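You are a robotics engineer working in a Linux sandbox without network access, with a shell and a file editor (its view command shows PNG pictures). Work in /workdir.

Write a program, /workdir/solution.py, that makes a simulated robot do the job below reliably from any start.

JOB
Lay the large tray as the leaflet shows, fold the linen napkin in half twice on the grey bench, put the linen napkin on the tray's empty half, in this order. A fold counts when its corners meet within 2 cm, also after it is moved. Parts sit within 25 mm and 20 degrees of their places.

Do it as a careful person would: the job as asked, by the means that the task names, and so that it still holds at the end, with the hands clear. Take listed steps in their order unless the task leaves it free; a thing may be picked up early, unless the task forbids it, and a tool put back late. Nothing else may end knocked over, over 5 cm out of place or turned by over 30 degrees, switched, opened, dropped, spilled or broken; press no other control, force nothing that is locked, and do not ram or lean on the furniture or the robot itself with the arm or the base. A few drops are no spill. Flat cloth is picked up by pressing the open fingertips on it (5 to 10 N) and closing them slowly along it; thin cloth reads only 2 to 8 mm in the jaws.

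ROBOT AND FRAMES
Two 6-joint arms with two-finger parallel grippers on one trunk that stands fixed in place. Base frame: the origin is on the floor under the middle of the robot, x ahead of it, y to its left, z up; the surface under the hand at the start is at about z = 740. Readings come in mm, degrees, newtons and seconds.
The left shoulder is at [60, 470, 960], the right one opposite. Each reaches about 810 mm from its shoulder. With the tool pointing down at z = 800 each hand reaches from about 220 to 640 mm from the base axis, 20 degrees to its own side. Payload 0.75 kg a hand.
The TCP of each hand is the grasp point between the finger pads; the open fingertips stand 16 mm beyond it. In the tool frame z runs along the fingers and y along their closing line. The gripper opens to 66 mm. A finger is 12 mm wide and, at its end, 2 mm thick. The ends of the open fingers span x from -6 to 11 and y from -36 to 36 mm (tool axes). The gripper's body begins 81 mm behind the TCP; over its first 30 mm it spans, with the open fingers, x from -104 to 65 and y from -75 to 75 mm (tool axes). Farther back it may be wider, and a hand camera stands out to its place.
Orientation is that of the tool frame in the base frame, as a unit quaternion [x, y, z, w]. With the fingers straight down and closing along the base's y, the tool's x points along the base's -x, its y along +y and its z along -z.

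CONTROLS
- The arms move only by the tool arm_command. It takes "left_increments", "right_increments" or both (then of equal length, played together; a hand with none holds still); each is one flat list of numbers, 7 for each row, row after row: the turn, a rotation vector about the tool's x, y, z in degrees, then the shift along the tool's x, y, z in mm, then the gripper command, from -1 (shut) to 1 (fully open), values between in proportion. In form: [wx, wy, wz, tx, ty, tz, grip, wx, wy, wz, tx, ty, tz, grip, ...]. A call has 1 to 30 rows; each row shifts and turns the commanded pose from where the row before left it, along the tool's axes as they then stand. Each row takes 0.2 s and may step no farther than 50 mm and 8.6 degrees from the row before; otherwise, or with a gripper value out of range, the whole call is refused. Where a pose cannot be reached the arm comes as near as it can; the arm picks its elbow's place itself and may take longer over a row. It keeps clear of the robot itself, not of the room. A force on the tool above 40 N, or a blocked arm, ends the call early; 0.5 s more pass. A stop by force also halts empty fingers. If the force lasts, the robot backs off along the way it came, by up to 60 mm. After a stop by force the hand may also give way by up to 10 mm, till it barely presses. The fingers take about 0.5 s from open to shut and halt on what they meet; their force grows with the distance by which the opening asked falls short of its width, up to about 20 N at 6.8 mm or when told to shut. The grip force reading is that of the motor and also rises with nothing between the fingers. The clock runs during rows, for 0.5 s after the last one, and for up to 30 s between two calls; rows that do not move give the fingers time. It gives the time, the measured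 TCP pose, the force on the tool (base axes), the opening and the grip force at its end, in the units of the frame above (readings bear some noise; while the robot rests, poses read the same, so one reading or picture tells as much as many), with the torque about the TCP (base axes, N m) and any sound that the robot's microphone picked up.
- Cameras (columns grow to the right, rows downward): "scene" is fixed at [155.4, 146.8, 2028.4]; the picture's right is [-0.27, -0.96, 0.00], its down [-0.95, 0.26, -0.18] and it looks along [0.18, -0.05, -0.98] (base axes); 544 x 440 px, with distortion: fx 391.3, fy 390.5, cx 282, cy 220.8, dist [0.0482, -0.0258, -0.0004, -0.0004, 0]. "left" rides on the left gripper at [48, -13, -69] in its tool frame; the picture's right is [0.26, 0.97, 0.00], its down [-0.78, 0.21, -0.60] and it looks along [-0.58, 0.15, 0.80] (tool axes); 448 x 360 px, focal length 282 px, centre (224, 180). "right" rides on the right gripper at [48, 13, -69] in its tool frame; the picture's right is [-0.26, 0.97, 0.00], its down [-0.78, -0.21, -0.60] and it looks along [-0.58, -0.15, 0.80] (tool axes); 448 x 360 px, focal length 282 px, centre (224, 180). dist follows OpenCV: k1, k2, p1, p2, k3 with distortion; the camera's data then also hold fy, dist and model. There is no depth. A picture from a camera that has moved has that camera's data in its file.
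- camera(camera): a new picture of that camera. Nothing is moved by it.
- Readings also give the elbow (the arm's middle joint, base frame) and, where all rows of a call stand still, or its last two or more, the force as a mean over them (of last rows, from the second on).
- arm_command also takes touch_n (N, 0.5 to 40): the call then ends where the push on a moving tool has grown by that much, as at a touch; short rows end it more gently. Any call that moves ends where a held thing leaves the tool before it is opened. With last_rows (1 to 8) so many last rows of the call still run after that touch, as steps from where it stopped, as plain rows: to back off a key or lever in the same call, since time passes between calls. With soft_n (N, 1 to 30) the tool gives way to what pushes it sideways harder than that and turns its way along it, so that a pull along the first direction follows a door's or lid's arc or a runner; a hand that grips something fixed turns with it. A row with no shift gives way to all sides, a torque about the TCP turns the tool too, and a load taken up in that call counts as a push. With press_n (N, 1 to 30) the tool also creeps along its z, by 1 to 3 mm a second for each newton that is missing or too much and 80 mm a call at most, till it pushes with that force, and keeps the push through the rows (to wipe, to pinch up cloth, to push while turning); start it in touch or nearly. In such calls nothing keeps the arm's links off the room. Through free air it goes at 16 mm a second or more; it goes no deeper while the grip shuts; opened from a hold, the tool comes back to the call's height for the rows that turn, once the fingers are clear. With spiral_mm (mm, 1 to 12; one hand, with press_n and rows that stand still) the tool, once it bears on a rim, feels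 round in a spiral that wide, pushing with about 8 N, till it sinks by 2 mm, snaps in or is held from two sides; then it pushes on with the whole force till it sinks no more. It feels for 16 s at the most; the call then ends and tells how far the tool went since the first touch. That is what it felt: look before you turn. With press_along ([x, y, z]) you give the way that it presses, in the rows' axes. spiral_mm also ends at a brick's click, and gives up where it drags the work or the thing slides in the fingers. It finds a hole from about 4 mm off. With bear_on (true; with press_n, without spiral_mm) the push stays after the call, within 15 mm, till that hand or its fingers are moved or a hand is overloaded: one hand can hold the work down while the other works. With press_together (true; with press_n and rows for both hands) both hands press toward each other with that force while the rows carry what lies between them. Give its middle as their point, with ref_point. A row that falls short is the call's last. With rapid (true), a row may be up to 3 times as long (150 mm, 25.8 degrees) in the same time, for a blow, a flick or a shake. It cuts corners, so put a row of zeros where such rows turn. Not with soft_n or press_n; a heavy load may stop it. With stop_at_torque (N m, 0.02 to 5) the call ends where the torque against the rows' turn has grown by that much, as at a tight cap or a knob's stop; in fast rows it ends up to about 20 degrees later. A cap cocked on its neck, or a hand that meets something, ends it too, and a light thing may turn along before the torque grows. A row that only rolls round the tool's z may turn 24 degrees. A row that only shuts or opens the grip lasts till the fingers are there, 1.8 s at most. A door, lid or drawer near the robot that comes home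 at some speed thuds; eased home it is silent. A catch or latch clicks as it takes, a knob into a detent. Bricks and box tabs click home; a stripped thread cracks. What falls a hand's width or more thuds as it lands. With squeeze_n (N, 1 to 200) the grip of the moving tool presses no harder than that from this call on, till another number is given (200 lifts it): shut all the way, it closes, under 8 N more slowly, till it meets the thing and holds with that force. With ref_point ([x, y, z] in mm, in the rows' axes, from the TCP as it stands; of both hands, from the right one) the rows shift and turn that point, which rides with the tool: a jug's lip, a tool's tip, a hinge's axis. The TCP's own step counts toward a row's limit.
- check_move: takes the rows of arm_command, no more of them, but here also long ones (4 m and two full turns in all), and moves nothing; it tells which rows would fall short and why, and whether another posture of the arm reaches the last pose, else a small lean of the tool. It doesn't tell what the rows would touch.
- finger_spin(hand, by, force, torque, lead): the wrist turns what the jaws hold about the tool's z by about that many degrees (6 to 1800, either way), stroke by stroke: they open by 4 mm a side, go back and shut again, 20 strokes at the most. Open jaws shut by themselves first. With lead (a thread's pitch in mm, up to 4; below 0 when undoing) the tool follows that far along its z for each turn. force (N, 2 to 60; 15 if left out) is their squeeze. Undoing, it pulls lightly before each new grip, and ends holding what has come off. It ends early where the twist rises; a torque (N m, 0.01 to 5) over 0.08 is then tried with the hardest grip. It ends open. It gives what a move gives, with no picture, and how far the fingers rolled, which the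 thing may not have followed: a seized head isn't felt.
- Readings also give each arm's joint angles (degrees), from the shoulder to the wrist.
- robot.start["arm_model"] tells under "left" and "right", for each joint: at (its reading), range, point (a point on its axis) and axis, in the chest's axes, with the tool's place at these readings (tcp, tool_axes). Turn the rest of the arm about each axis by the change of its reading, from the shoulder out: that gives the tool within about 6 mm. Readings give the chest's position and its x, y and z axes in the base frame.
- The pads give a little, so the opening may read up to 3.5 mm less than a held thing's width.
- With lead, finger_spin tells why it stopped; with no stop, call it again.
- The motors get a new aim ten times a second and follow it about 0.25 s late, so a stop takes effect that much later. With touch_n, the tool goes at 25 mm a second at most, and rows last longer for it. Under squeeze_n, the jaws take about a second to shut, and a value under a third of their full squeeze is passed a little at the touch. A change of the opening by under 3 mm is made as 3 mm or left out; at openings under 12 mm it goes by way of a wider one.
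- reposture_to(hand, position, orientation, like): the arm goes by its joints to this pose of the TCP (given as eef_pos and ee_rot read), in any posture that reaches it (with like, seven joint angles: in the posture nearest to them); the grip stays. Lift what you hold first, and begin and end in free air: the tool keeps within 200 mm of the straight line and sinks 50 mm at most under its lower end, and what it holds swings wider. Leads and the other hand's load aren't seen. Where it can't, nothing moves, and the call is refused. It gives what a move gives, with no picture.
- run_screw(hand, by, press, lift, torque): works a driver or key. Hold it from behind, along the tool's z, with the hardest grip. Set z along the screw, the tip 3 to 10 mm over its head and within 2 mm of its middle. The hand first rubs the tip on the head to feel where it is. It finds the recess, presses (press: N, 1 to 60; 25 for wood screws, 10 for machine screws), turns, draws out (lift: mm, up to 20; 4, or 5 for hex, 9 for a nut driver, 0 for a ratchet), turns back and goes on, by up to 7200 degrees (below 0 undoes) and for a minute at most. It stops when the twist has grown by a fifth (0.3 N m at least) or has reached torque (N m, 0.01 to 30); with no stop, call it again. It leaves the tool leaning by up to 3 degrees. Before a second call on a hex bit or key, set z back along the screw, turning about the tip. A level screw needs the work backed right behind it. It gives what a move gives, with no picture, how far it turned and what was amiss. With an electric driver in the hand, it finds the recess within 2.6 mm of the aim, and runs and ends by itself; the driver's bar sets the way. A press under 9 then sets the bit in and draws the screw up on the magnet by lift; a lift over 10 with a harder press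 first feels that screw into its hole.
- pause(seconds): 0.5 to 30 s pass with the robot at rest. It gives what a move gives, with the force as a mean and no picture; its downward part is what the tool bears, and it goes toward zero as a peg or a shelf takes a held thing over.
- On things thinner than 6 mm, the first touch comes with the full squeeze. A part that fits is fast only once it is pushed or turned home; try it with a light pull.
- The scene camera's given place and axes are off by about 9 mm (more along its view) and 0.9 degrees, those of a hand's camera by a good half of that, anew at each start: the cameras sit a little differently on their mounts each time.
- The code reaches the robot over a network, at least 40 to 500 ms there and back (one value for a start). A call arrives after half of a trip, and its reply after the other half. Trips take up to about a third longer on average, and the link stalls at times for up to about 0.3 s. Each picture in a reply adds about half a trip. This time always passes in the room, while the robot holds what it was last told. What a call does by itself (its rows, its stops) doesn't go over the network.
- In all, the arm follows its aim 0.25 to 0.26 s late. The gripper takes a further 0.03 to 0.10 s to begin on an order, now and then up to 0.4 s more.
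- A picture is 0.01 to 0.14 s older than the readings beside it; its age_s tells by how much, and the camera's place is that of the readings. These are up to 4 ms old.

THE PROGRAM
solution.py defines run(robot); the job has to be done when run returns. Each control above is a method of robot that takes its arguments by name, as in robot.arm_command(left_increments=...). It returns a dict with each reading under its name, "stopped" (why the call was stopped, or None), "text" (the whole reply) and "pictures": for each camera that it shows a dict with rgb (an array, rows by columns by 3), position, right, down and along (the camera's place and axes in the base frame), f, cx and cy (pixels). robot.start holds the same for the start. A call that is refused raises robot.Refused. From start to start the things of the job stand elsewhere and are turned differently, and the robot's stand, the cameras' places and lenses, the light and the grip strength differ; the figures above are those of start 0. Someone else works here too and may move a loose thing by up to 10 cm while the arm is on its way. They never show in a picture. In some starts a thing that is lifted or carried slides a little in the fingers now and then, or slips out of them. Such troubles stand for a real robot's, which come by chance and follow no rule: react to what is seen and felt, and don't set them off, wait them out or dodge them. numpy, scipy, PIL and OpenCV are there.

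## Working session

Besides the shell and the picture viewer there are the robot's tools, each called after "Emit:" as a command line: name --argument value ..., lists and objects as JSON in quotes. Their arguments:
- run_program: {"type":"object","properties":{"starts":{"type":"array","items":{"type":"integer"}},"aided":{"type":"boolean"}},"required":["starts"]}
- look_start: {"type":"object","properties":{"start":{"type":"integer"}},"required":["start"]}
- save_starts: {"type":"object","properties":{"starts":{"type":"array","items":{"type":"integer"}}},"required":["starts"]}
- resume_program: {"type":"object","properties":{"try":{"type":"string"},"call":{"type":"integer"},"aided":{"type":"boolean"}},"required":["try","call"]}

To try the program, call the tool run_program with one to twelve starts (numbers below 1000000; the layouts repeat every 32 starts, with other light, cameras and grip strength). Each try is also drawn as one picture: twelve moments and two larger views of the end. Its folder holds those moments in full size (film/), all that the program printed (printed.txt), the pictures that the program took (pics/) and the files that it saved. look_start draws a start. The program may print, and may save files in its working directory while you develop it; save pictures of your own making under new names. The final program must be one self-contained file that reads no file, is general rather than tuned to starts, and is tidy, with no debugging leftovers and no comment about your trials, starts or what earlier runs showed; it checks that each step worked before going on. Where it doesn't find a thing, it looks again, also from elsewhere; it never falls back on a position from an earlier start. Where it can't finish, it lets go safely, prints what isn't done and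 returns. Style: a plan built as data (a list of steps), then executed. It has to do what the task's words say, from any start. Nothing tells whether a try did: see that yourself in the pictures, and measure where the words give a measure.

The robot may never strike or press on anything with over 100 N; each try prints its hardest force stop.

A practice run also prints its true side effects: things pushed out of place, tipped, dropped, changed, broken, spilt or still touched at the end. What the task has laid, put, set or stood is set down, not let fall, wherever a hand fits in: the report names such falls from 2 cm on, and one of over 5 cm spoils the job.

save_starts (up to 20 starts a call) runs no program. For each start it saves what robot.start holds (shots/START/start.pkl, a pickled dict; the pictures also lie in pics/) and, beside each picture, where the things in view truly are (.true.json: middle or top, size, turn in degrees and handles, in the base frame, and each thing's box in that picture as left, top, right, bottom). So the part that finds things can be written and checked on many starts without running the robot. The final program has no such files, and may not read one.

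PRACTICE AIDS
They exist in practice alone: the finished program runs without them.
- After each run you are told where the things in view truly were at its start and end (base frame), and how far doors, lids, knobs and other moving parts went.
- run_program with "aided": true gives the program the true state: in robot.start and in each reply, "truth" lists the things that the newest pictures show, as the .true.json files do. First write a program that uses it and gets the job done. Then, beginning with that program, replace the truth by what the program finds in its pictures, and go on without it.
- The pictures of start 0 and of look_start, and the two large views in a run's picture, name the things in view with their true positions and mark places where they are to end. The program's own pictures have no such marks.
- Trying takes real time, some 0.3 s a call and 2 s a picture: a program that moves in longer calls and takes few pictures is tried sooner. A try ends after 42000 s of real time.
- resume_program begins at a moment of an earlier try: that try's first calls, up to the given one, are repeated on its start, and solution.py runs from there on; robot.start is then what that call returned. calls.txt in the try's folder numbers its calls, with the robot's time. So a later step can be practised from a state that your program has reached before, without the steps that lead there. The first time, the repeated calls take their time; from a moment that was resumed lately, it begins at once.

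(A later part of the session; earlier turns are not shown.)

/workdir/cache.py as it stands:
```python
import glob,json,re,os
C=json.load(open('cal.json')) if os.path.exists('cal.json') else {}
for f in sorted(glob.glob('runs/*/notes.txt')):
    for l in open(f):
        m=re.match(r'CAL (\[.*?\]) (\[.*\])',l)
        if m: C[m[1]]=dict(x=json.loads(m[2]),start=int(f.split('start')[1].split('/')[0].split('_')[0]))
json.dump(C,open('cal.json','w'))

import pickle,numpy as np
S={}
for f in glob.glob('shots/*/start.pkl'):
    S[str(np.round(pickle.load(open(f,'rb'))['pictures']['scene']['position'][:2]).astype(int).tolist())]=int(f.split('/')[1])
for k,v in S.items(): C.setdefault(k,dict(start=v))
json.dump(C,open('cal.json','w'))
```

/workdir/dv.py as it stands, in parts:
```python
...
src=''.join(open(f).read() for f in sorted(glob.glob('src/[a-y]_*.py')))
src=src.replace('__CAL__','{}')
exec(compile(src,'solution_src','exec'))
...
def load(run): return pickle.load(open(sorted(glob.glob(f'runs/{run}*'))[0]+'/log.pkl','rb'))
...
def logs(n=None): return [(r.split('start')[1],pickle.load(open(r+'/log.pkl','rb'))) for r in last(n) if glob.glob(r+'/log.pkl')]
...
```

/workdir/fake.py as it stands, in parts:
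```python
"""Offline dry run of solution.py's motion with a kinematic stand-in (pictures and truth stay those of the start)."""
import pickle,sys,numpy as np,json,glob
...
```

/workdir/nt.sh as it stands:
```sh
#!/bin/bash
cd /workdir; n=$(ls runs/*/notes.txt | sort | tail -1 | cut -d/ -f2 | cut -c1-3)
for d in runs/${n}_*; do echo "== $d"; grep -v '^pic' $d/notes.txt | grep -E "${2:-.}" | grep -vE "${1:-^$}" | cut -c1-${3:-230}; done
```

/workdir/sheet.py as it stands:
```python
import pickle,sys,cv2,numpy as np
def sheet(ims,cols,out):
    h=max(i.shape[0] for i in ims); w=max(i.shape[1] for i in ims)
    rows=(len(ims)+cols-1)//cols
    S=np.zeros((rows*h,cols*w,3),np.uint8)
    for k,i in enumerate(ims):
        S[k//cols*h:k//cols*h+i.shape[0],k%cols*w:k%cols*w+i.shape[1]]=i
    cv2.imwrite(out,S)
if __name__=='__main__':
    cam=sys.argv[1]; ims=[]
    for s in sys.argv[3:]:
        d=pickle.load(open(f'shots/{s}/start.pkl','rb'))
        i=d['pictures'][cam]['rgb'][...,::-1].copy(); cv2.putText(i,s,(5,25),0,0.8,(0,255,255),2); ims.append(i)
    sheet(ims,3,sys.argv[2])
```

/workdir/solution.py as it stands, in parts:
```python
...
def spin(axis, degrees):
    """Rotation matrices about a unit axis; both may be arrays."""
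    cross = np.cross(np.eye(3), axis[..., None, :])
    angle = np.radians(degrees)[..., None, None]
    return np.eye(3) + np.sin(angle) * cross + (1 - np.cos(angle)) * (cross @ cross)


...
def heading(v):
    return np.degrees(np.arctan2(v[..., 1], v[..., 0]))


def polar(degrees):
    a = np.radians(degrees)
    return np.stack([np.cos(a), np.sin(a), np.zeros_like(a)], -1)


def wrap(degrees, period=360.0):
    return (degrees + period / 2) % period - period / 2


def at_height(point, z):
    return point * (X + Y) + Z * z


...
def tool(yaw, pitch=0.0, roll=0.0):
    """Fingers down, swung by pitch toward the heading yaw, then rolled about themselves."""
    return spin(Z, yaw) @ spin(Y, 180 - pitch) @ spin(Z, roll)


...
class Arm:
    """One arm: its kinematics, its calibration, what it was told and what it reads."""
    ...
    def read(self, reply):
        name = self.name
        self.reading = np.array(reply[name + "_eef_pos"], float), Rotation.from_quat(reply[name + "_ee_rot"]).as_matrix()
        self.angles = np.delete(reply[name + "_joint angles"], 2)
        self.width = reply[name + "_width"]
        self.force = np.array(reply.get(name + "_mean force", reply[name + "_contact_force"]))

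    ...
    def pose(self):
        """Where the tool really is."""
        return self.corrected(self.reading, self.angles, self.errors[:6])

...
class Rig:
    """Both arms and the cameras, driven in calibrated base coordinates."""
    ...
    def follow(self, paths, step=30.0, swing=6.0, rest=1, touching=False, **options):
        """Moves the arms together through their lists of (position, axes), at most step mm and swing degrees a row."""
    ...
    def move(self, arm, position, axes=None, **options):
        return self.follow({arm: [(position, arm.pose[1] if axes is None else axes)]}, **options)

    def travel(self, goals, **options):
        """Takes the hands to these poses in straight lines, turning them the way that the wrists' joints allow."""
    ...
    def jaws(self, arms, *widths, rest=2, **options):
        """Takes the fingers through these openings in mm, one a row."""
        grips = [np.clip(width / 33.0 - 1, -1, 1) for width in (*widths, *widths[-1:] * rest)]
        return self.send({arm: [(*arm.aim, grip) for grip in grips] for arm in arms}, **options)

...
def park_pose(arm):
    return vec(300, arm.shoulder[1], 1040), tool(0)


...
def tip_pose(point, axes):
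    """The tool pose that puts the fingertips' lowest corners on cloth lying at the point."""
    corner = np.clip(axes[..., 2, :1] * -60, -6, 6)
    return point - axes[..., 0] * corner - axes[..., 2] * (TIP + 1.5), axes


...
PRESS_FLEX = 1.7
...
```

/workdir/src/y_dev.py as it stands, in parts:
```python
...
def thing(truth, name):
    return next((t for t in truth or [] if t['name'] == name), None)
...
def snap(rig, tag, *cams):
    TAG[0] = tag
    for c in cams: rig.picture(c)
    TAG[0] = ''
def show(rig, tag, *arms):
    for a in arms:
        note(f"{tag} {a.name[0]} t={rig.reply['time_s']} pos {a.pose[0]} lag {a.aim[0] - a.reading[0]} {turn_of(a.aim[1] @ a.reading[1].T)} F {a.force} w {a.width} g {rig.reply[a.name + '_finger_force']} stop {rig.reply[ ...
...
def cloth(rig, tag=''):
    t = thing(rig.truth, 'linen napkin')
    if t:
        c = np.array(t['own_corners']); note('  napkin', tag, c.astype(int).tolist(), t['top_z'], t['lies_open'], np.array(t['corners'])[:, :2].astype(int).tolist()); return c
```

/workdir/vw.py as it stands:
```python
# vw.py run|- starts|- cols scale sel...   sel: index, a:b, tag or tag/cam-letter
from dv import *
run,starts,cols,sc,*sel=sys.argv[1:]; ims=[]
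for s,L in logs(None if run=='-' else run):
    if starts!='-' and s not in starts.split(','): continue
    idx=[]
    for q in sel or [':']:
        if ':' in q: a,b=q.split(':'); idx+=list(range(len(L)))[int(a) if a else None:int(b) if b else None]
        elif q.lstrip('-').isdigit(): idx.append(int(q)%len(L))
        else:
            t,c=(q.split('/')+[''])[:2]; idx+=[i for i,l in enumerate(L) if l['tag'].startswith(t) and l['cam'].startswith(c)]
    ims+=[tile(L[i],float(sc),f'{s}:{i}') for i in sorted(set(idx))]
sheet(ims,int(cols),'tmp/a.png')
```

```bash
cd /workdir; ./nt.sh '^$' 'variant|^pinch|RESULT|Trouble|Error|Refused|slid ' 150 | grep -v napkin
```

```text
== runs/016_start0
variant 3 0 30 22 18 25 0
pinch left level -0.13 slide [ 6.  -4.6  1.6] w 1.6 None
pinch right level 0.26 slide [8.9 4.6 0.7] w 1.6 None
RESULT1 [3. 1. 2.] [3. 1. 1.]
slid [(array([ 0.7,  1.1, -0.4]), array([-6.1, 16.4,  6.8])), (array([1.9, 0.6, 0.1]), array([-12.5, -12.2,   8.2]))] None
RESULT_slid [-1.  5.  7.] [-8.  5. -1.]
pinch left level -0.75 slide [ 4.  -4.2  2.4] w 1.6 None
pinch right level 0.17 slide [8.4 3.9 1.8] w 1.6 None
RESULT2 119.55 [-25.  -59.5   6.8   4.  -23.5 -10.2  19.   51.5   0.8   2.   31.5   2.8]
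pinch right level -0.56 slide [ 2.5 -1.  -0.6] w 2.6 None
RESULT3 125.73 [ 16. -43.   8.]
== runs/016_start1
variant 3 0 30 22 18 25 0
pinch left level 0.02 slide [ 5.8 -6.1  0.3] w 2.0 None
pinch right level -0.24 slide [6.1 5.4 0.1] w 2.0 None
RESULT1 [16. -3.  0.] [10. -3.  0.]
slid [(array([ 1.2,  2.4, -0.3]), array([-15. ,  15.6,   7. ])), (array([-0.4,  0.5,  0.1]), array([ -4.5, -12.3,   6.7]))] None
RESULT_slid [ -3. -15.   0.] [ -3. -10.   0.]
pinch left level -0.5 slide [ 4.9 -4.8  1.5] w 1.5 None
pinch right level 0.03 slide [5.9 6.  1.8] w 1.7 None
RESULT2 124.52 [ 42.2  37.2  -0.8 -12.8  42.2  -0.8 -48.8 -47.8  -0.8  19.2 -31.8   2.2]
pinch right level 0.38 slide [ 0.1  5.2 -0.9] w 2.2 None
RESULT3 97.13 [ 20. -48.   8.]
== runs/016_start128
variant 6 40 30 28 22 45 2
pinch left level -0.25 slide [ 4.9 -2.   0.5] w 1.3 None
pinch right level -0.31 slide [ 4.   3.1 -0.2] w 1.6 None
RESULT1 [-1.  0. -1.] [1. 1. 1.]
slid [(array([ 2.1, -2.6, -0.7]), array([-6.6, 16.1,  6.9])), (array([-0.3,  0.1, -1.2]), array([-6.9, -9.7,  6. ]))] None
RESULT_slid [-1.  0.  1.] [-1.  0.  1.]
pinch left level -0.14 slide [ 3.3 -5.2  1.6] w 1.6 None
pinch right level -0.13 slide [6.4 3.6 0.8] w 1.6 None
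RESULT2 144.89 [-65.8   1.8  -3.2  20.2 -66.2   9.8  78.2  17.8  -3.2 -32.8  46.8  -3.2]
pinch right level -0.03 slide [ 3.4  6.8 -1.8] w 2.0 None
RESULT3 122.11 [  8. -46.   7.]
== runs/016_start129
variant 6 40 30 28 22 45 2
pinch left level -0.07 slide [ 1.3 -4.9 -0.3] w 1.8 None
pinch right level -0.78 slide [ 4.5  3.6 -1. ] w 1.8 None
RESULT1 [ 7. -3. -1.] [ 2. -3. -1.]
slid [(array([ 2.3, -0.3, -1.2]), array([-15.3,  16.2,   6.7])), (array([ 0.6,  1.4, -0.7]), array([ -3.9, -14.7,   8.9]))] None
RESULT_slid [-4. -6. -5.] [-4.  4. -2.]
    if min(p[1] for p in P0.values()) < 0: raise Trouble('pinch')
<run_path>.Trouble: pinch
== runs/016_start160
variant 1 20 40 22 22 70 0
pinch left level -0.14 slide [ 5.6 -5.8 -0.3] w 0.0 None
pinch right level -0.3 slide [ 5.4  0.3 -0.5] w 0.0 None
    if min(a.width for a in rig.arms) < 0.8: raise Trouble('lost %s' % [a.width for a in rig.arms])
<run_path>.Trouble: lost [0.0, 0.0]
== runs/016_start161
variant 1 20 40 22 22 70 0
pinch left level -0.33 slide [ 3.6 -1.6 -1. ] w 1.5 None
pinch right level -0.16 slide [ 4.3  2.  -0.8] w 1.5 None
RESULT1 [-1.  3.  1.] [4. 3. 0.]
slid [(array([ 0. ,  1.2, -1.3]), array([-8.4, 18.9,  1.8])), (array([ 1. , -0.6, -1.2]), array([-12. , -12.6,   5.6]))] None
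RESULT_slid [-6.  0.  1.] [-2.  6.  0.]
pinch left level 0.1 slide [ 5.8 -6.   0.5] w 1.7 None
pinch right level -0.41 slide [5.9 5.3 1. ] w 1.7 None
RESULT2 64.78 [-15.2   4.   -0.2 -18.2 -10.   -0.2  45.8   0.   -0.2 -12.2   6.    0.8]
pinch right level -0.32 slide [ 3.6  2.  -1.8] w 1.9 None
RESULT3 64.28 [ 26. -26.   6.]
== runs/016_start32
variant 3 40 36 22 18 45 1
pinch left level -0.65 slide [ 2.4 -3.3  0.7] w 0.0 None
pinch right level 0.24 slide [ 7.   5.1 -0. ] w 1.9 None
    if min(a.width for a in rig.arms) < 0.8: raise Trouble('lost %s' % [a.width for a in rig.arms])
<run_path>.Trouble: lost [0.0, 1.9]
== runs/016_start33
variant 3 40 36 22 18 45 1
pinch left level -0.26 slide [ 2.  -3.8  0.7] w 1.7 None
pinch right level -0.15 slide [ 4.2  3.  -0.7] w 1.7 None
RESULT1 [-1.  0.  1.] [-2.  1. -1.]
slid [(array([ 2.4, -2.7,  0.7]), array([-5.4, 17.4,  7.2])), (array([ 2. ,  1. , -1.4]), array([-13.2, -15.3,   4.5]))] None
RESULT_slid [-1.  2. -1.] [-1.  0. -1.]
pinch left level -0.09 slide [ 3.8 -3.6  1.4] w 1.7 None
pinch right level -0.5 slide [5.3 3.2 0.1] w 1.7 None
RESULT2 148.52 [-45.  -12.8  -1.2  34.  -91.8   2.8  13.   55.2  -0.2  -2.   49.2  -1.2]
pinch right level -0.74 slide [ 1.7  2.6 -2.2] w 1.8 None
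RESULT3 127.4 [ 14. -36.   9.]
== runs/016_start64
variant 6 20 36 28 18 70 2
pinch left level 0.47 slide [ 7.4 -7.3 -0. ] w 2.0 None
pinch right level -0.44 slide [3.6 3.  0.3] w 0.0 None
    if min(a.width for a in rig.arms) < 0.8: raise Trouble('lost %s' % [a.width for a in rig.arms])
<run_path>.Trouble: lost [2.0, 0.0]
== runs/016_start65
variant 6 20 36 28 18 70 2
pinch left level -0.08 slide [ 4.  -3.4 -1. ] w 1.7 None
pinch right level -0.48 slide [ 3.7  2.1 -0.3] w 1.5 None
RESULT1 [-10.  -7.   0.] [ 46. -17.   0.]
slid [(array([ 3.6, -1.2, -1.7]), array([-14.1,  15.3,   8.6])), (array([ 2. ,  1.7, -0.2]), array([ -5.5, -15.4,   6.6]))] None
RESULT_slid [-5. 12.  0.] [-23. -18.   0.]
ValueError: zero-size array to reduction operation maximum which has no identity
== runs/016_start96
variant 1 40 30 18 22 25 1
pinch left level -0.55 slide [ 6.2 -2.1  0.1] w 1.4 None
pinch right level -0.65 slide [3.3 1.7 1. ] w 0.0 None
    if min(a.width for a in rig.arms) < 0.8: raise Trouble('lost %s' % [a.width for a in rig.arms])
<run_path>.Trouble: lost [1.4, 0.0]
== runs/016_start97
variant 1 40 30 18 22 25 1
pinch left level -0.17 slide [ 3.3 -2.6 -1.1] w 1.6 None
pinch right level -0.59 slide [ 2.8  1.8 -0.3] w 1.6 None
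RESULT1 [ 0.  0. -1.] [3. 1. 0.]
slid [(array([ 2.3, -1.3, -0.6]), array([-6.6, 17. ,  4. ])), (array([-0.6, -0.1, -1.3]), array([-13.9, -14.5,   3.8]))] None
RESULT_slid [-1. -1.  1.] [-1. -2.  0.]
pinch left level 2.39 slide [14.5 15.1 -1.4] w 0.0 None
pinch right level 2.97 slide [  8.7 -20.7  -0.5] w 0.0 None
    if min(a.width for a in rig.arms) < 0.8: raise Trouble('lost %s' % [a.width for a in rig.arms])
<run_path>.Trouble: lost [0.0, 0.0]
```

```bash
cd /workdir && python3 vw.py - 1,33,161,128 5 0.75 slid/r 2shut 2hang 2end/r
```

```text
(no output)
```

View /workdir/tmp/a.png

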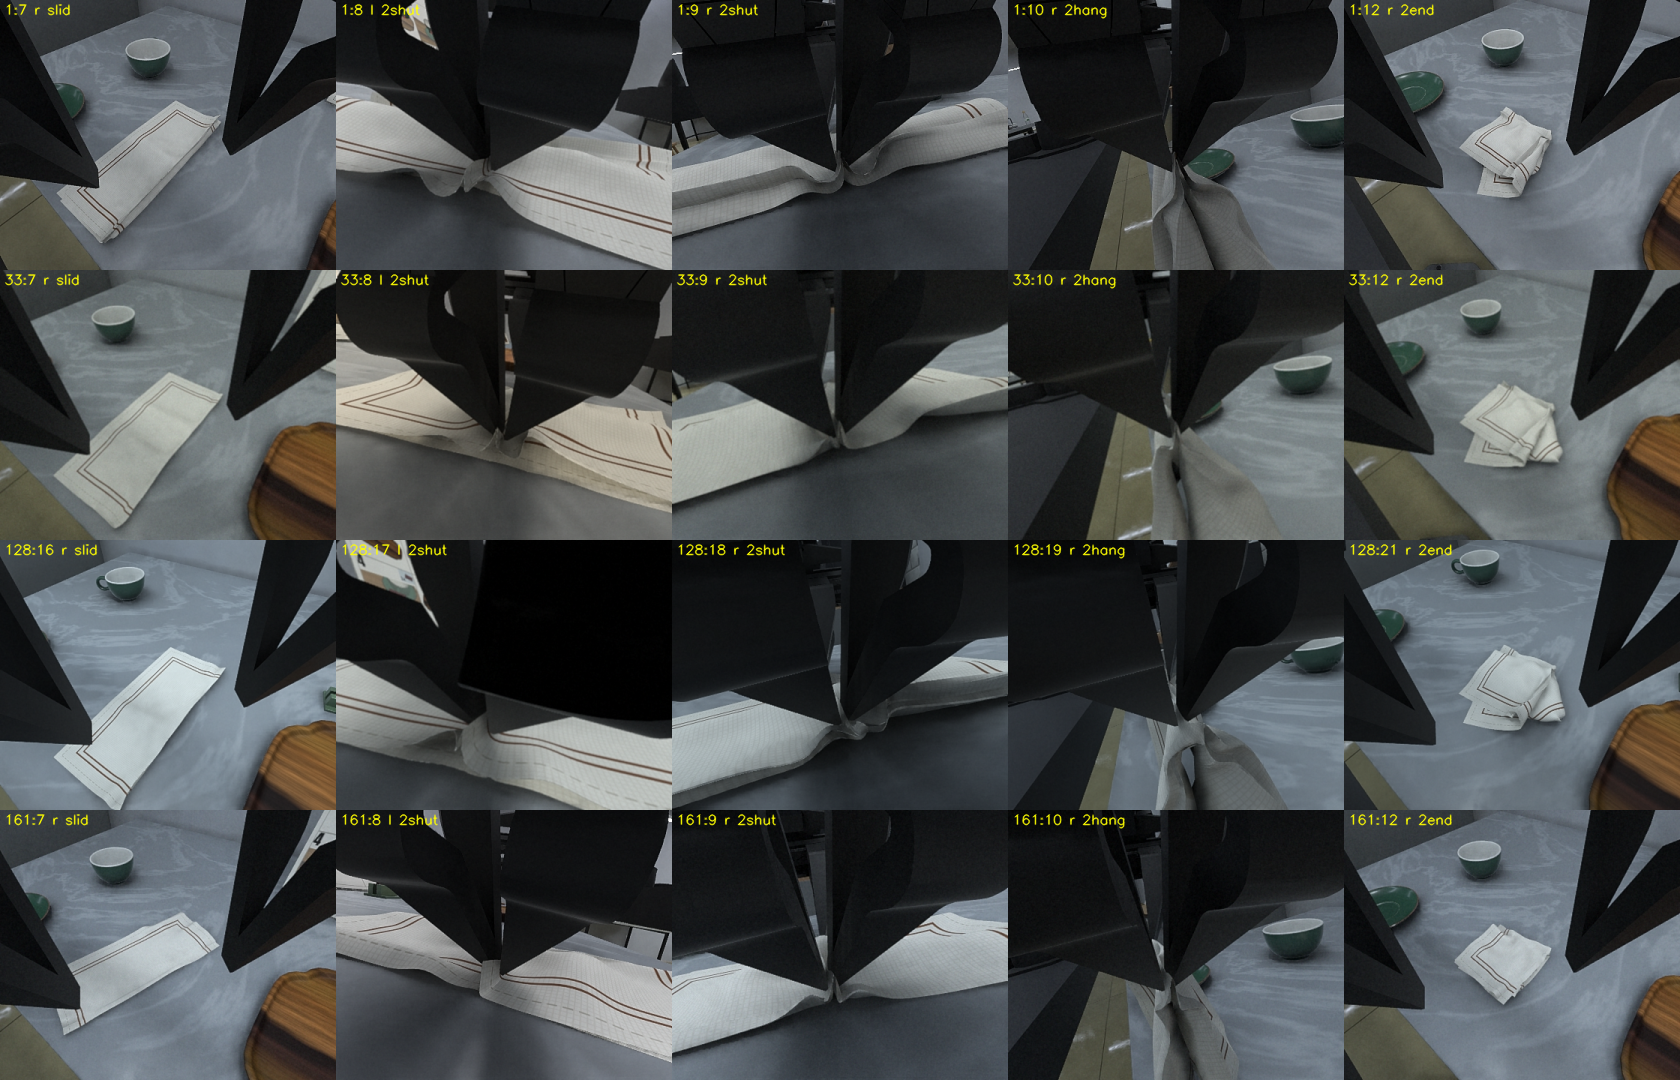

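```bash
cd /workdir && python3 - <<'EOF'
from dv import *
ims=[]
for s,L in logs('016'):
    for l in L:
        if l['tag']=='1shut' and s in('32','64','96','160','0','128'):
            im=cv2.rotate(l['pic']['rgb'][...,::-1].copy(),cv2.ROTATE_180)[170:330,90:360]
            im=cv2.resize(im,None,fx=1.6,fy=1.6,interpolation=cv2.INTER_CUBIC); cv2.putText(im,f"{s} {l['cam']} w{l['arms'][l['cam']]['width']}",(4,14),0,0.5,(0,255,255),1); ims.append(im)
sheet(ims,4,'tmp/a.png')
EOF
for s in 0 32 64 96 128 160; do grep -E 'napkin (pinched| )|calibration' runs/016_start$s/notes.txt | head -3| cut -c1-260 | grep -v 'napkin  '; done
```

```text
calibration [-0.3 -0.3  0.1 -0.1  1.3 -1.6 -1.9 -0.   0.4  0.4  0.1  0.   0.2 -0.2  0.1  0.2 -0.2  2.8 -3.1  2.5  6.2 -0.4  0.3  0.   1.2  0.8 12.4  0.2 -0.7  0.3 19.7  6.1  2.3] [0.23, 0.22, 0.22, 0.17, 0.24, 0.25, 0.21, 0.23, 0.28]
  napkin pinched [[277, 84, 740], [296, -196, 740], [533, -183, 740], [514, 96, 751]] 762.0 0.87 [[277, 84], [296, -196], [533, -183], [514, 96]]
calibration [-0.1 -0.2  0.1 -0.1  1.2 -1.4 -2.1  0.7 -2.1  0.5  0.5  0.   0.2 -0.1  0.   0.2 -0.2  3.1 -1.3 -0.8  1.3 -0.  -0.3  0.   3.   1.3 -7.6  0.6 -0.6  0.3 18.3 20.5  2.4] [0.27, 0.28, 0.27, 0.22, 0.31, 0.21, 0.22, 0.31, 0.33]
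  napkin pinched [[269, 80, 740], [294, -199, 740], [532, -184, 740], [517, 96, 740]] 758.0 0.9 [[269, 80], [294, -199], [532, -184], [517, 96]]
calibration [-0.4 -0.  -0.1 -0.1  1.4 -1.4 -0.2  1.1 -7.8  0.1  0.5  0.   0.2 -0.1  0.   0.3 -0.4  3.1 -0.7 -4.1 -6.9 -0.5 -0.1  0.1  1.9  3.1 -7.9 -0.3 -0.   0.7 -9.8 -3.4  2.3] [0.18, 0.27, 0.24, 0.19, 0.27, 0.27, 0.18, 0.22, 0.31]
  napkin pinched [[282, 89, 740], [279, -191, 740], [525, -193, 740], [522, 87, 740]] 762.0 0.9 [[282, 89], [279, -191], [525, -193], [522, 87]]
calibration [ -0.3  -0.1  -0.   -0.1   1.3  -1.3 -14.7   0.4   6.1  -0.2   0.2   0.   -0.   -0.2   0.    0.3  -0.2   2.6  -6.5   0.1  -0.3  -0.4  -0.4   0.   -1.1   0.3   9.5   0.2  -0.2  -0.   -0.1   0.8  -3.8] [0.18, 0.27, 0.27, 0.23, 0.26, 0.23, 0.23, 0.24,
  napkin pinched [[268, 86, 740], [274, -194, 740], [529, -186, 740], [516, 93, 748]] 759.0 0.93 [[268, 86], [274, -194], [529, -186], [516, 93]]
calibration [ -0.3  -0.2   0.1  -0.2   1.3  -1.2 -13.2  -1.9   4.4  -0.4   0.7   0.    0.1  -0.1   0.1   0.3  -0.3   2.2  -4.3  -2.6   1.4  -0.3  -0.5   0.   -0.5  -1.2   5.8  -0.2  -0.    0.6   0.3  -3.4   2.4] [0.22, 0.25, 0.26, 0.2, 0.32, 0.26, 0.21, 0.23, 
  napkin pinched [[280, 88, 740], [288, -192, 740], [533, -182, 740], [514, 97, 743]] 758.0 0.88 [[280, 88], [288, -192], [533, -182], [514, 97]]
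calibration [  0.    0.    0.    0.    0.    0.    0.    0.    0.    0.    0.    0.    0.    0.    0.    0.    0.    0.    0.    0.    0.    0.    0.    0.   -0.   -0.    3.1   8.9  -8.4   0.  208.1 163.3  -1.2] [0.35]
  napkin pinched [[260, 78, 740], [280, -201, 740], [532, -186, 740], [520, 94, 740]] 752.0 0.95 [[260, 78], [280, -201], [532, -186], [520, 94]]
```

View /workdir/tmp/a.png

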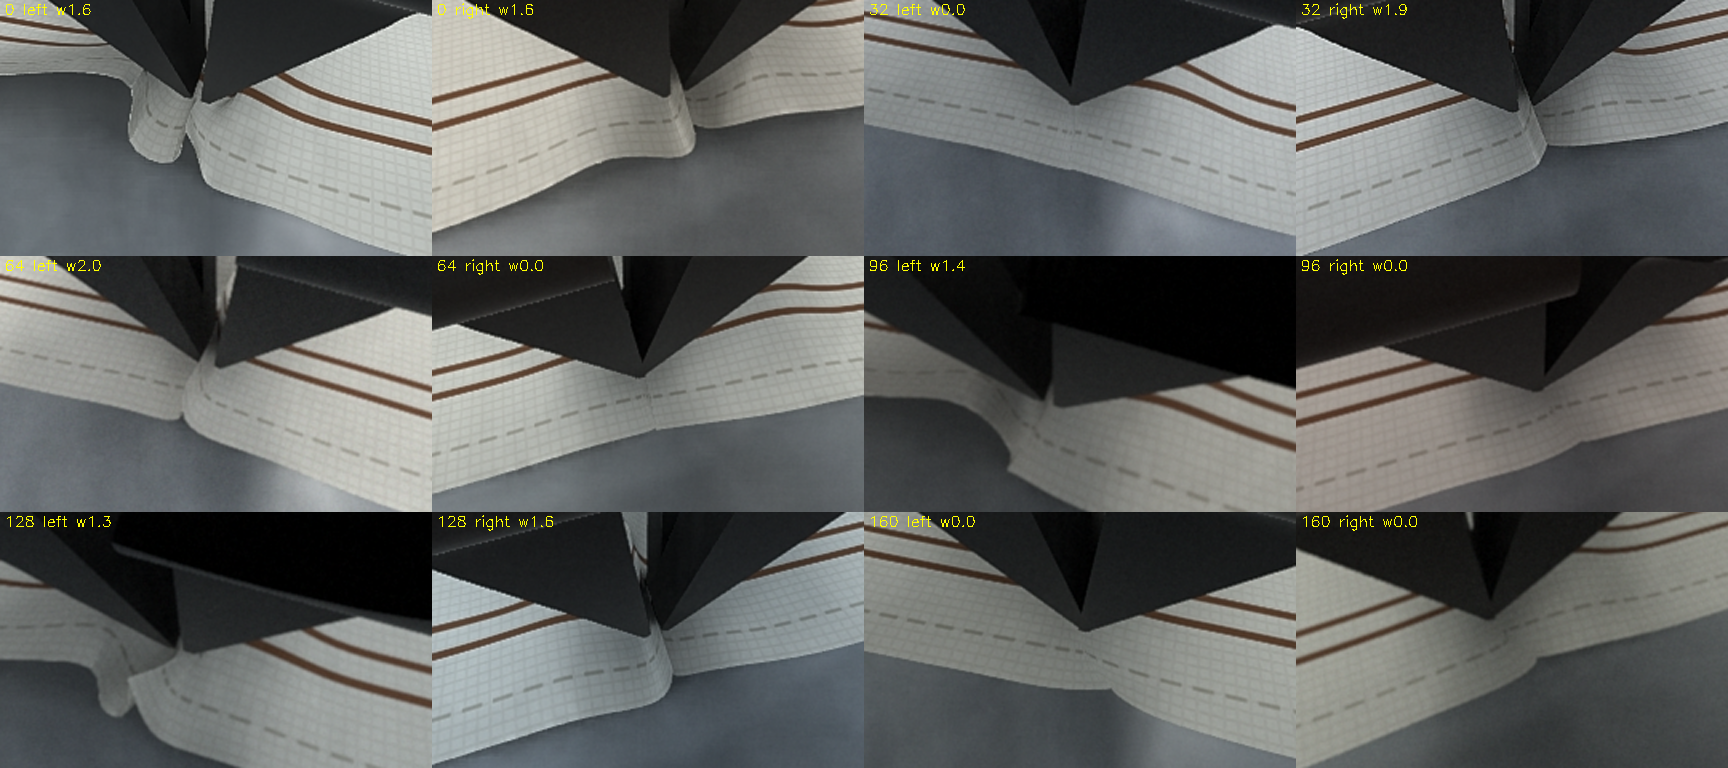

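```bash
cd /workdir && cat >> src/y_dev.py <<'EOF'
STATE = __STATE__
def resumed(robot):
    import base64
    s = pickle.loads(base64.b64decode(STATE)); rig = Rig.__new__(Rig); rig.robot = robot
    for n in ('left', 'right'):
        a = Arm.__new__(Arm); a.__dict__.update(s['arms'][n]); setattr(rig, n, a)
    rig.arms = rig.left, rig.right; rig.scene_error = s['scene_error']; rig.truth = s['truth']; rig.start_no = -1
    return rig
EOF
cat > mk.sh <<'EOF'
#!/bin/bash
# mk.sh [exp.py] [run tag]  -> solution.py (with the rig's state at the last picture of that tag, for resume_program)
cd /workdir; python3 cache.py; cat src/[a-x]_*.py src/y_dev.py ${1:-exp.py} > solution.py; python3 - "$2" "$3" <<'PY'
import ast,json,sys,pickle,base64
run,tag=sys.argv[1:]; state=None
if run:
    L=pickle.load(open(f'runs/{run}/log.pkl','rb')); k=int(tag) if tag.isdigit() else [i for i,l in enumerate(L) if l['tag']==tag][-1]
    calls=[l.split()[0] for l in open(f'runs/{run}/calls.txt') if l.strip().endswith('camera')]
    print('resume at call',calls[k-len(L)]); state=base64.b64encode(pickle.dumps({n:v for n,v in L[k].items() if n!='pic'})).decode()
s=open('solution.py').read().replace('__CAL__',repr(json.load(open('cal.json')))).replace('__STATE__',repr(state)); ast.parse(s); open('solution.py','w').write(s)
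PY
EOF
sed -i "s/src=src.replace('__CAL__','{}')/src=src.replace('__CAL__','{}').replace('__STATE__','None')/" dv.py
python3 - <<'EOF'
import json
s=open('cache.py').read().replace("if m: C[","if m and json.loads(m[2])[6]: C[")
open('cache.py','w').write(s)
C=json.load(open('cal.json')); json.dump({k:v for k,v in C.items() if v['start']!=160},open('cal.json','w'))
EOF
cat > crop.py <<'EOF'
# crop.py run|- cols tag... : the fingertips' part of the hand pictures
from dv import *
run,cols,*tags=sys.argv[1:]; ims=[]
for r in run.split(','):
  for s,L in logs(None if r=='-' else r):
    for l in L:
        if l['cam']!='scene' and any(l['tag'].startswith(t) for t in tags):
            im=cv2.rotate(l['pic']['rgb'][...,::-1].copy(),cv2.ROTATE_180)[150:360,60:390]
            cv2.putText(im,f"{s} {l['cam'][0]} {l['tag']} w{l['arms'][l['cam']]['width']}",(4,14),0,0.5,(0,255,255),1); ims.append(im)
sheet(ims,int(cols),'tmp/a.png')
EOF
cp exp.py exp16.py
cat > exp.py <<'EOF'
A = np.array
def outline(rig): return np.array(thing(rig.truth, 'linen napkin')['corners'])
@dev
def run(robot):
    rig = resumed(robot); c = cloth(rig); o = outline(rig); centre = at_height(o.mean(0), 741)
    e = np.roll(o, -1, 0) - o; angle = wrap(heading(e[np.argmax(np.linalg.norm(e, axis=1))]), 180); d = polar(angle - 90)
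    free = np.sort((c - centre) @ d)[2:].mean(); a = rig.left
    rig.travel({rig.right: park_pose(rig.right)})
    opening = 56; p = centre + d * (free + 20); axes = tool(angle - 90, 30)
    rig.travel({a: tip_pose(p + Z * 60, axes)})
    poses = {a: tip_pose(p, axes)}; a.grip = opening / 33 - 1
    position, axes = poses[a]; axes = spin(np.cross(Z, polar(heading(position - a.shoulder))), PRESS_FLEX) @ axes
    for height, step in ((35, 20), (12, 8), (4, 5), (-3, 5)):
        rig.follow({a: [(position + Z * height, axes)]}, step=step, touching=height < 0)
    down = [float(v) for v in -axes[2]]
    rig.jaws([a], *[opening] * 4, *np.arange(opening - 4, 12, -4), 0, press_n=9, press_along=down)
    snap(rig, 'shut', 'left'); cloth(rig); show(rig, 'shut', a)
    rig.move(a, a.pose[0] + Z * 30, step=10); snap(rig, 'up', 'left'); cloth(rig)
    rig.move(a, a.pose[0] + Z * 60, step=15); snap(rig, 'up2', 'left'); cloth(rig)
EOF
./mk.sh exp.py 016_start33 slid
```

```text
resume at call 27
```

Emit:
resume_program --try "016_start33" --call 27 --aided true

```text
start 33: the program ran to its end; ended at 72 s after 12 calls; force stops 0; side effects: linen napkin is still touched; picture: runs/017_start33/film.png
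truly, at the start (base frame, mm): green saucer middle [337.0, 254.0, 751.0], turned -117.0 degrees; green cup middle [594.0, 213.0, 771.0], turned 32.0 degrees; sugar sachet middle [635.0, -357.0, 781.0], turned -95.0 degrees; linen napkin middle [450.0, -50.0, 740.0], its own corners [[305.0, 85.0, 740.0], [315.0, -195.0, 740.0], [595.0, -185.0, 740.0], [585.0, 95.0, 740.0]], 100% lying open; grey bench top [610.0, -150.0, 740.0], turned -90.0 degrees; tray's empty half top [440.0, -332.0, 748.0], turned -90.0 degrees; large wooden tray middle [440.0, -415.0, 748.0], turned -90.0 degrees; sugar holder middle [635.0, -357.0, 752.0], turned -95.0 degrees; leaflet middle [806.0, -377.0, 873.0], turned -96.0 degrees
truly, at the end (base frame, mm): green saucer middle [337.0, 254.0, 751.0], turned -117.0 degrees; green cup middle [594.0, 213.0, 771.0], turned 32.0 degrees; sugar sachet middle [635.0, -357.0, 781.0], turned -95.0 degrees; linen napkin middle [400.0, -41.0, 767.0], its own corners [[315.0, 41.0, 743.0], [456.0, 38.0, 740.0], [456.0, 39.0, 741.0], [322.0, 40.0, 746.0]], 32% lying open; grey bench top [610.0, -150.0, 740.0], turned -90.0 degrees; tray's empty half top [440.0, -332.0, 748.0], turned -90.0 degrees; large wooden tray middle [440.0, -415.0, 748.0], turned -90.0 degrees; sugar holder middle [635.0, -357.0, 752.0], turned -95.0 degrees
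```

```bash
cd /workdir; ls runs | tail -2; ./nt.sh; python3 vw.py - - 3 1.0
```

```text
016_start97
017_start33
== runs/017_start33
  napkin  [[257, 4, 740], [537, 7, 740], [538, 7, 741], [258, 2, 741]] 751.0 0.47 [[257, 4], [263, -120], [538, -118], [538, 7]]
  napkin  [[303, 26, 740], [498, 31, 740], [499, 34, 741], [305, 24, 741]] 765.0 0.4 [[303, 26], [275, -94], [541, -84], [499, 34]]
shut l t=68.1 pos [403.7 -20.1 760.5] lag [  2.2 -10.3  20.1] [-2.9 -1.  -0.1] F [-5.6  6.5 11.1] w 2.0 g 29.4 stop None
  napkin  [[294, 31, 740], [492, 38, 740], [493, 40, 741], [297, 29, 741]] 771.0 0.4 [[294, 31], [270, -89], [534, -78], [493, 40]]
  napkin  [[315, 41, 743], [456, 38, 740], [456, 39, 741], [322, 40, 746]] 825.0 0.32 [[289, -78], [517, -70], [456, 39], [315, 41]]
```

View /workdir/tmp/a.png

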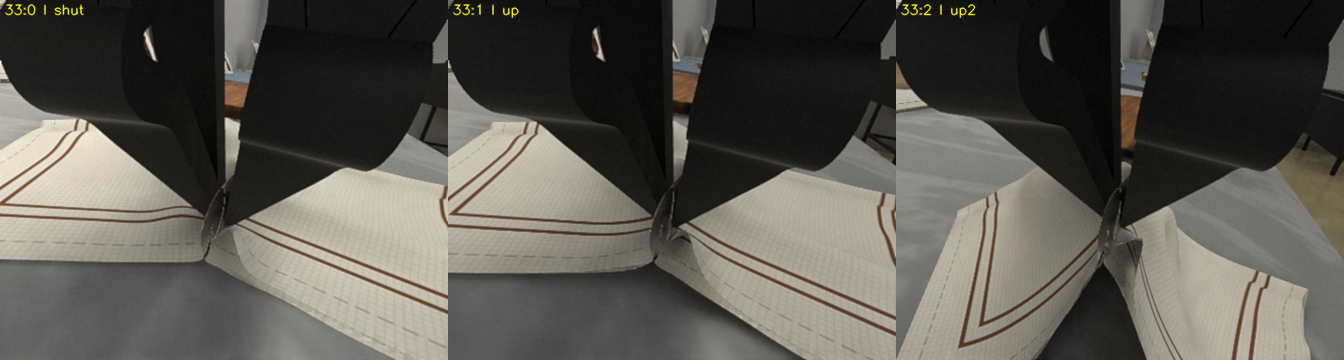

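```bash
cd /workdir && python3 - <<'EOF'
from dv import *
np.set_printoptions(precision=2)
for l in load('016_start128'):
    if l['cam']=='left' or l['tag']=='start': print(l['tag'].ljust(6),l['arms']['left']['sag'],l['arms']['left']['lean'].round(0),l['arms']['right']['sag'])
EOF
```

```text
       [-0.16  0.06 -0.32  0.65  0.3  -0.74] [ 1.  1. -1. -1. -1.  1.] [-1.17  0.06 -0.42  0.91 -0.12 -1.23]
       [-0.32  0.06 -0.16  0.3  -0.32 -0.23] [ 1.  1. -1.  1.  1.  1.] [-1.17  0.06 -0.42  0.91 -0.12 -1.23]
       [ 0.09 -0.3  -0.66  0.02  0.3  -0.2 ] [-1. -1.  1. -1.  1. -1.] [-1.17  0.06 -0.42  0.91 -0.12 -1.23]
       [ 0.18 -0.05 -0.24 -0.05 -0.03  0.21] [-1.  1. -1. -1.  1. -1.] [-1.17  0.06 -0.42  0.91 -0.12 -1.23]
start  [ 0.36 -0.17 -0.19 -0.36  0.15  0.53] [ 1.  1. -1. -1. -1. -1.] [-0.29 -0.95 -0.75  1.15  0.47 -0.88]
1shut  [-0.07 -0.11  0.16 -0.6  -0.36  0.54] [-0.  1.  1.  1. -1. -1.] [ 0.2  -1.44 -0.16  1.42  0.45 -0.99]
1end   [ 0.   -1.52  1.03 -0.31 -0.76  0.44] [-1.  1. -1.  1.  1.  1.] [-0.11 -2.88 -0.34  0.71  0.18 -0.19]
slid   [-0.09 -1.4   0.3  -0.58 -0.59  0.23] [-1. -1.  1.  1.  1. -1.] [-0.18 -2.62 -0.47  0.91  0.02 -0.7 ]
2shut  [-0.22 -1.11  0.75  0.98 -0.61 -1.09] [ 1.  1. -0.  1. -1. -1.] [ 0.28 -2.4  -0.14  1.77  0.54 -1.01]
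2end   [ 0.21 -2.72  0.83 -0.68 -0.77  1.73] [ 1. -1.  1. -1.  1.  1.] [-0.03 -3.82  0.02  0.6  -0.98  0.64]
```

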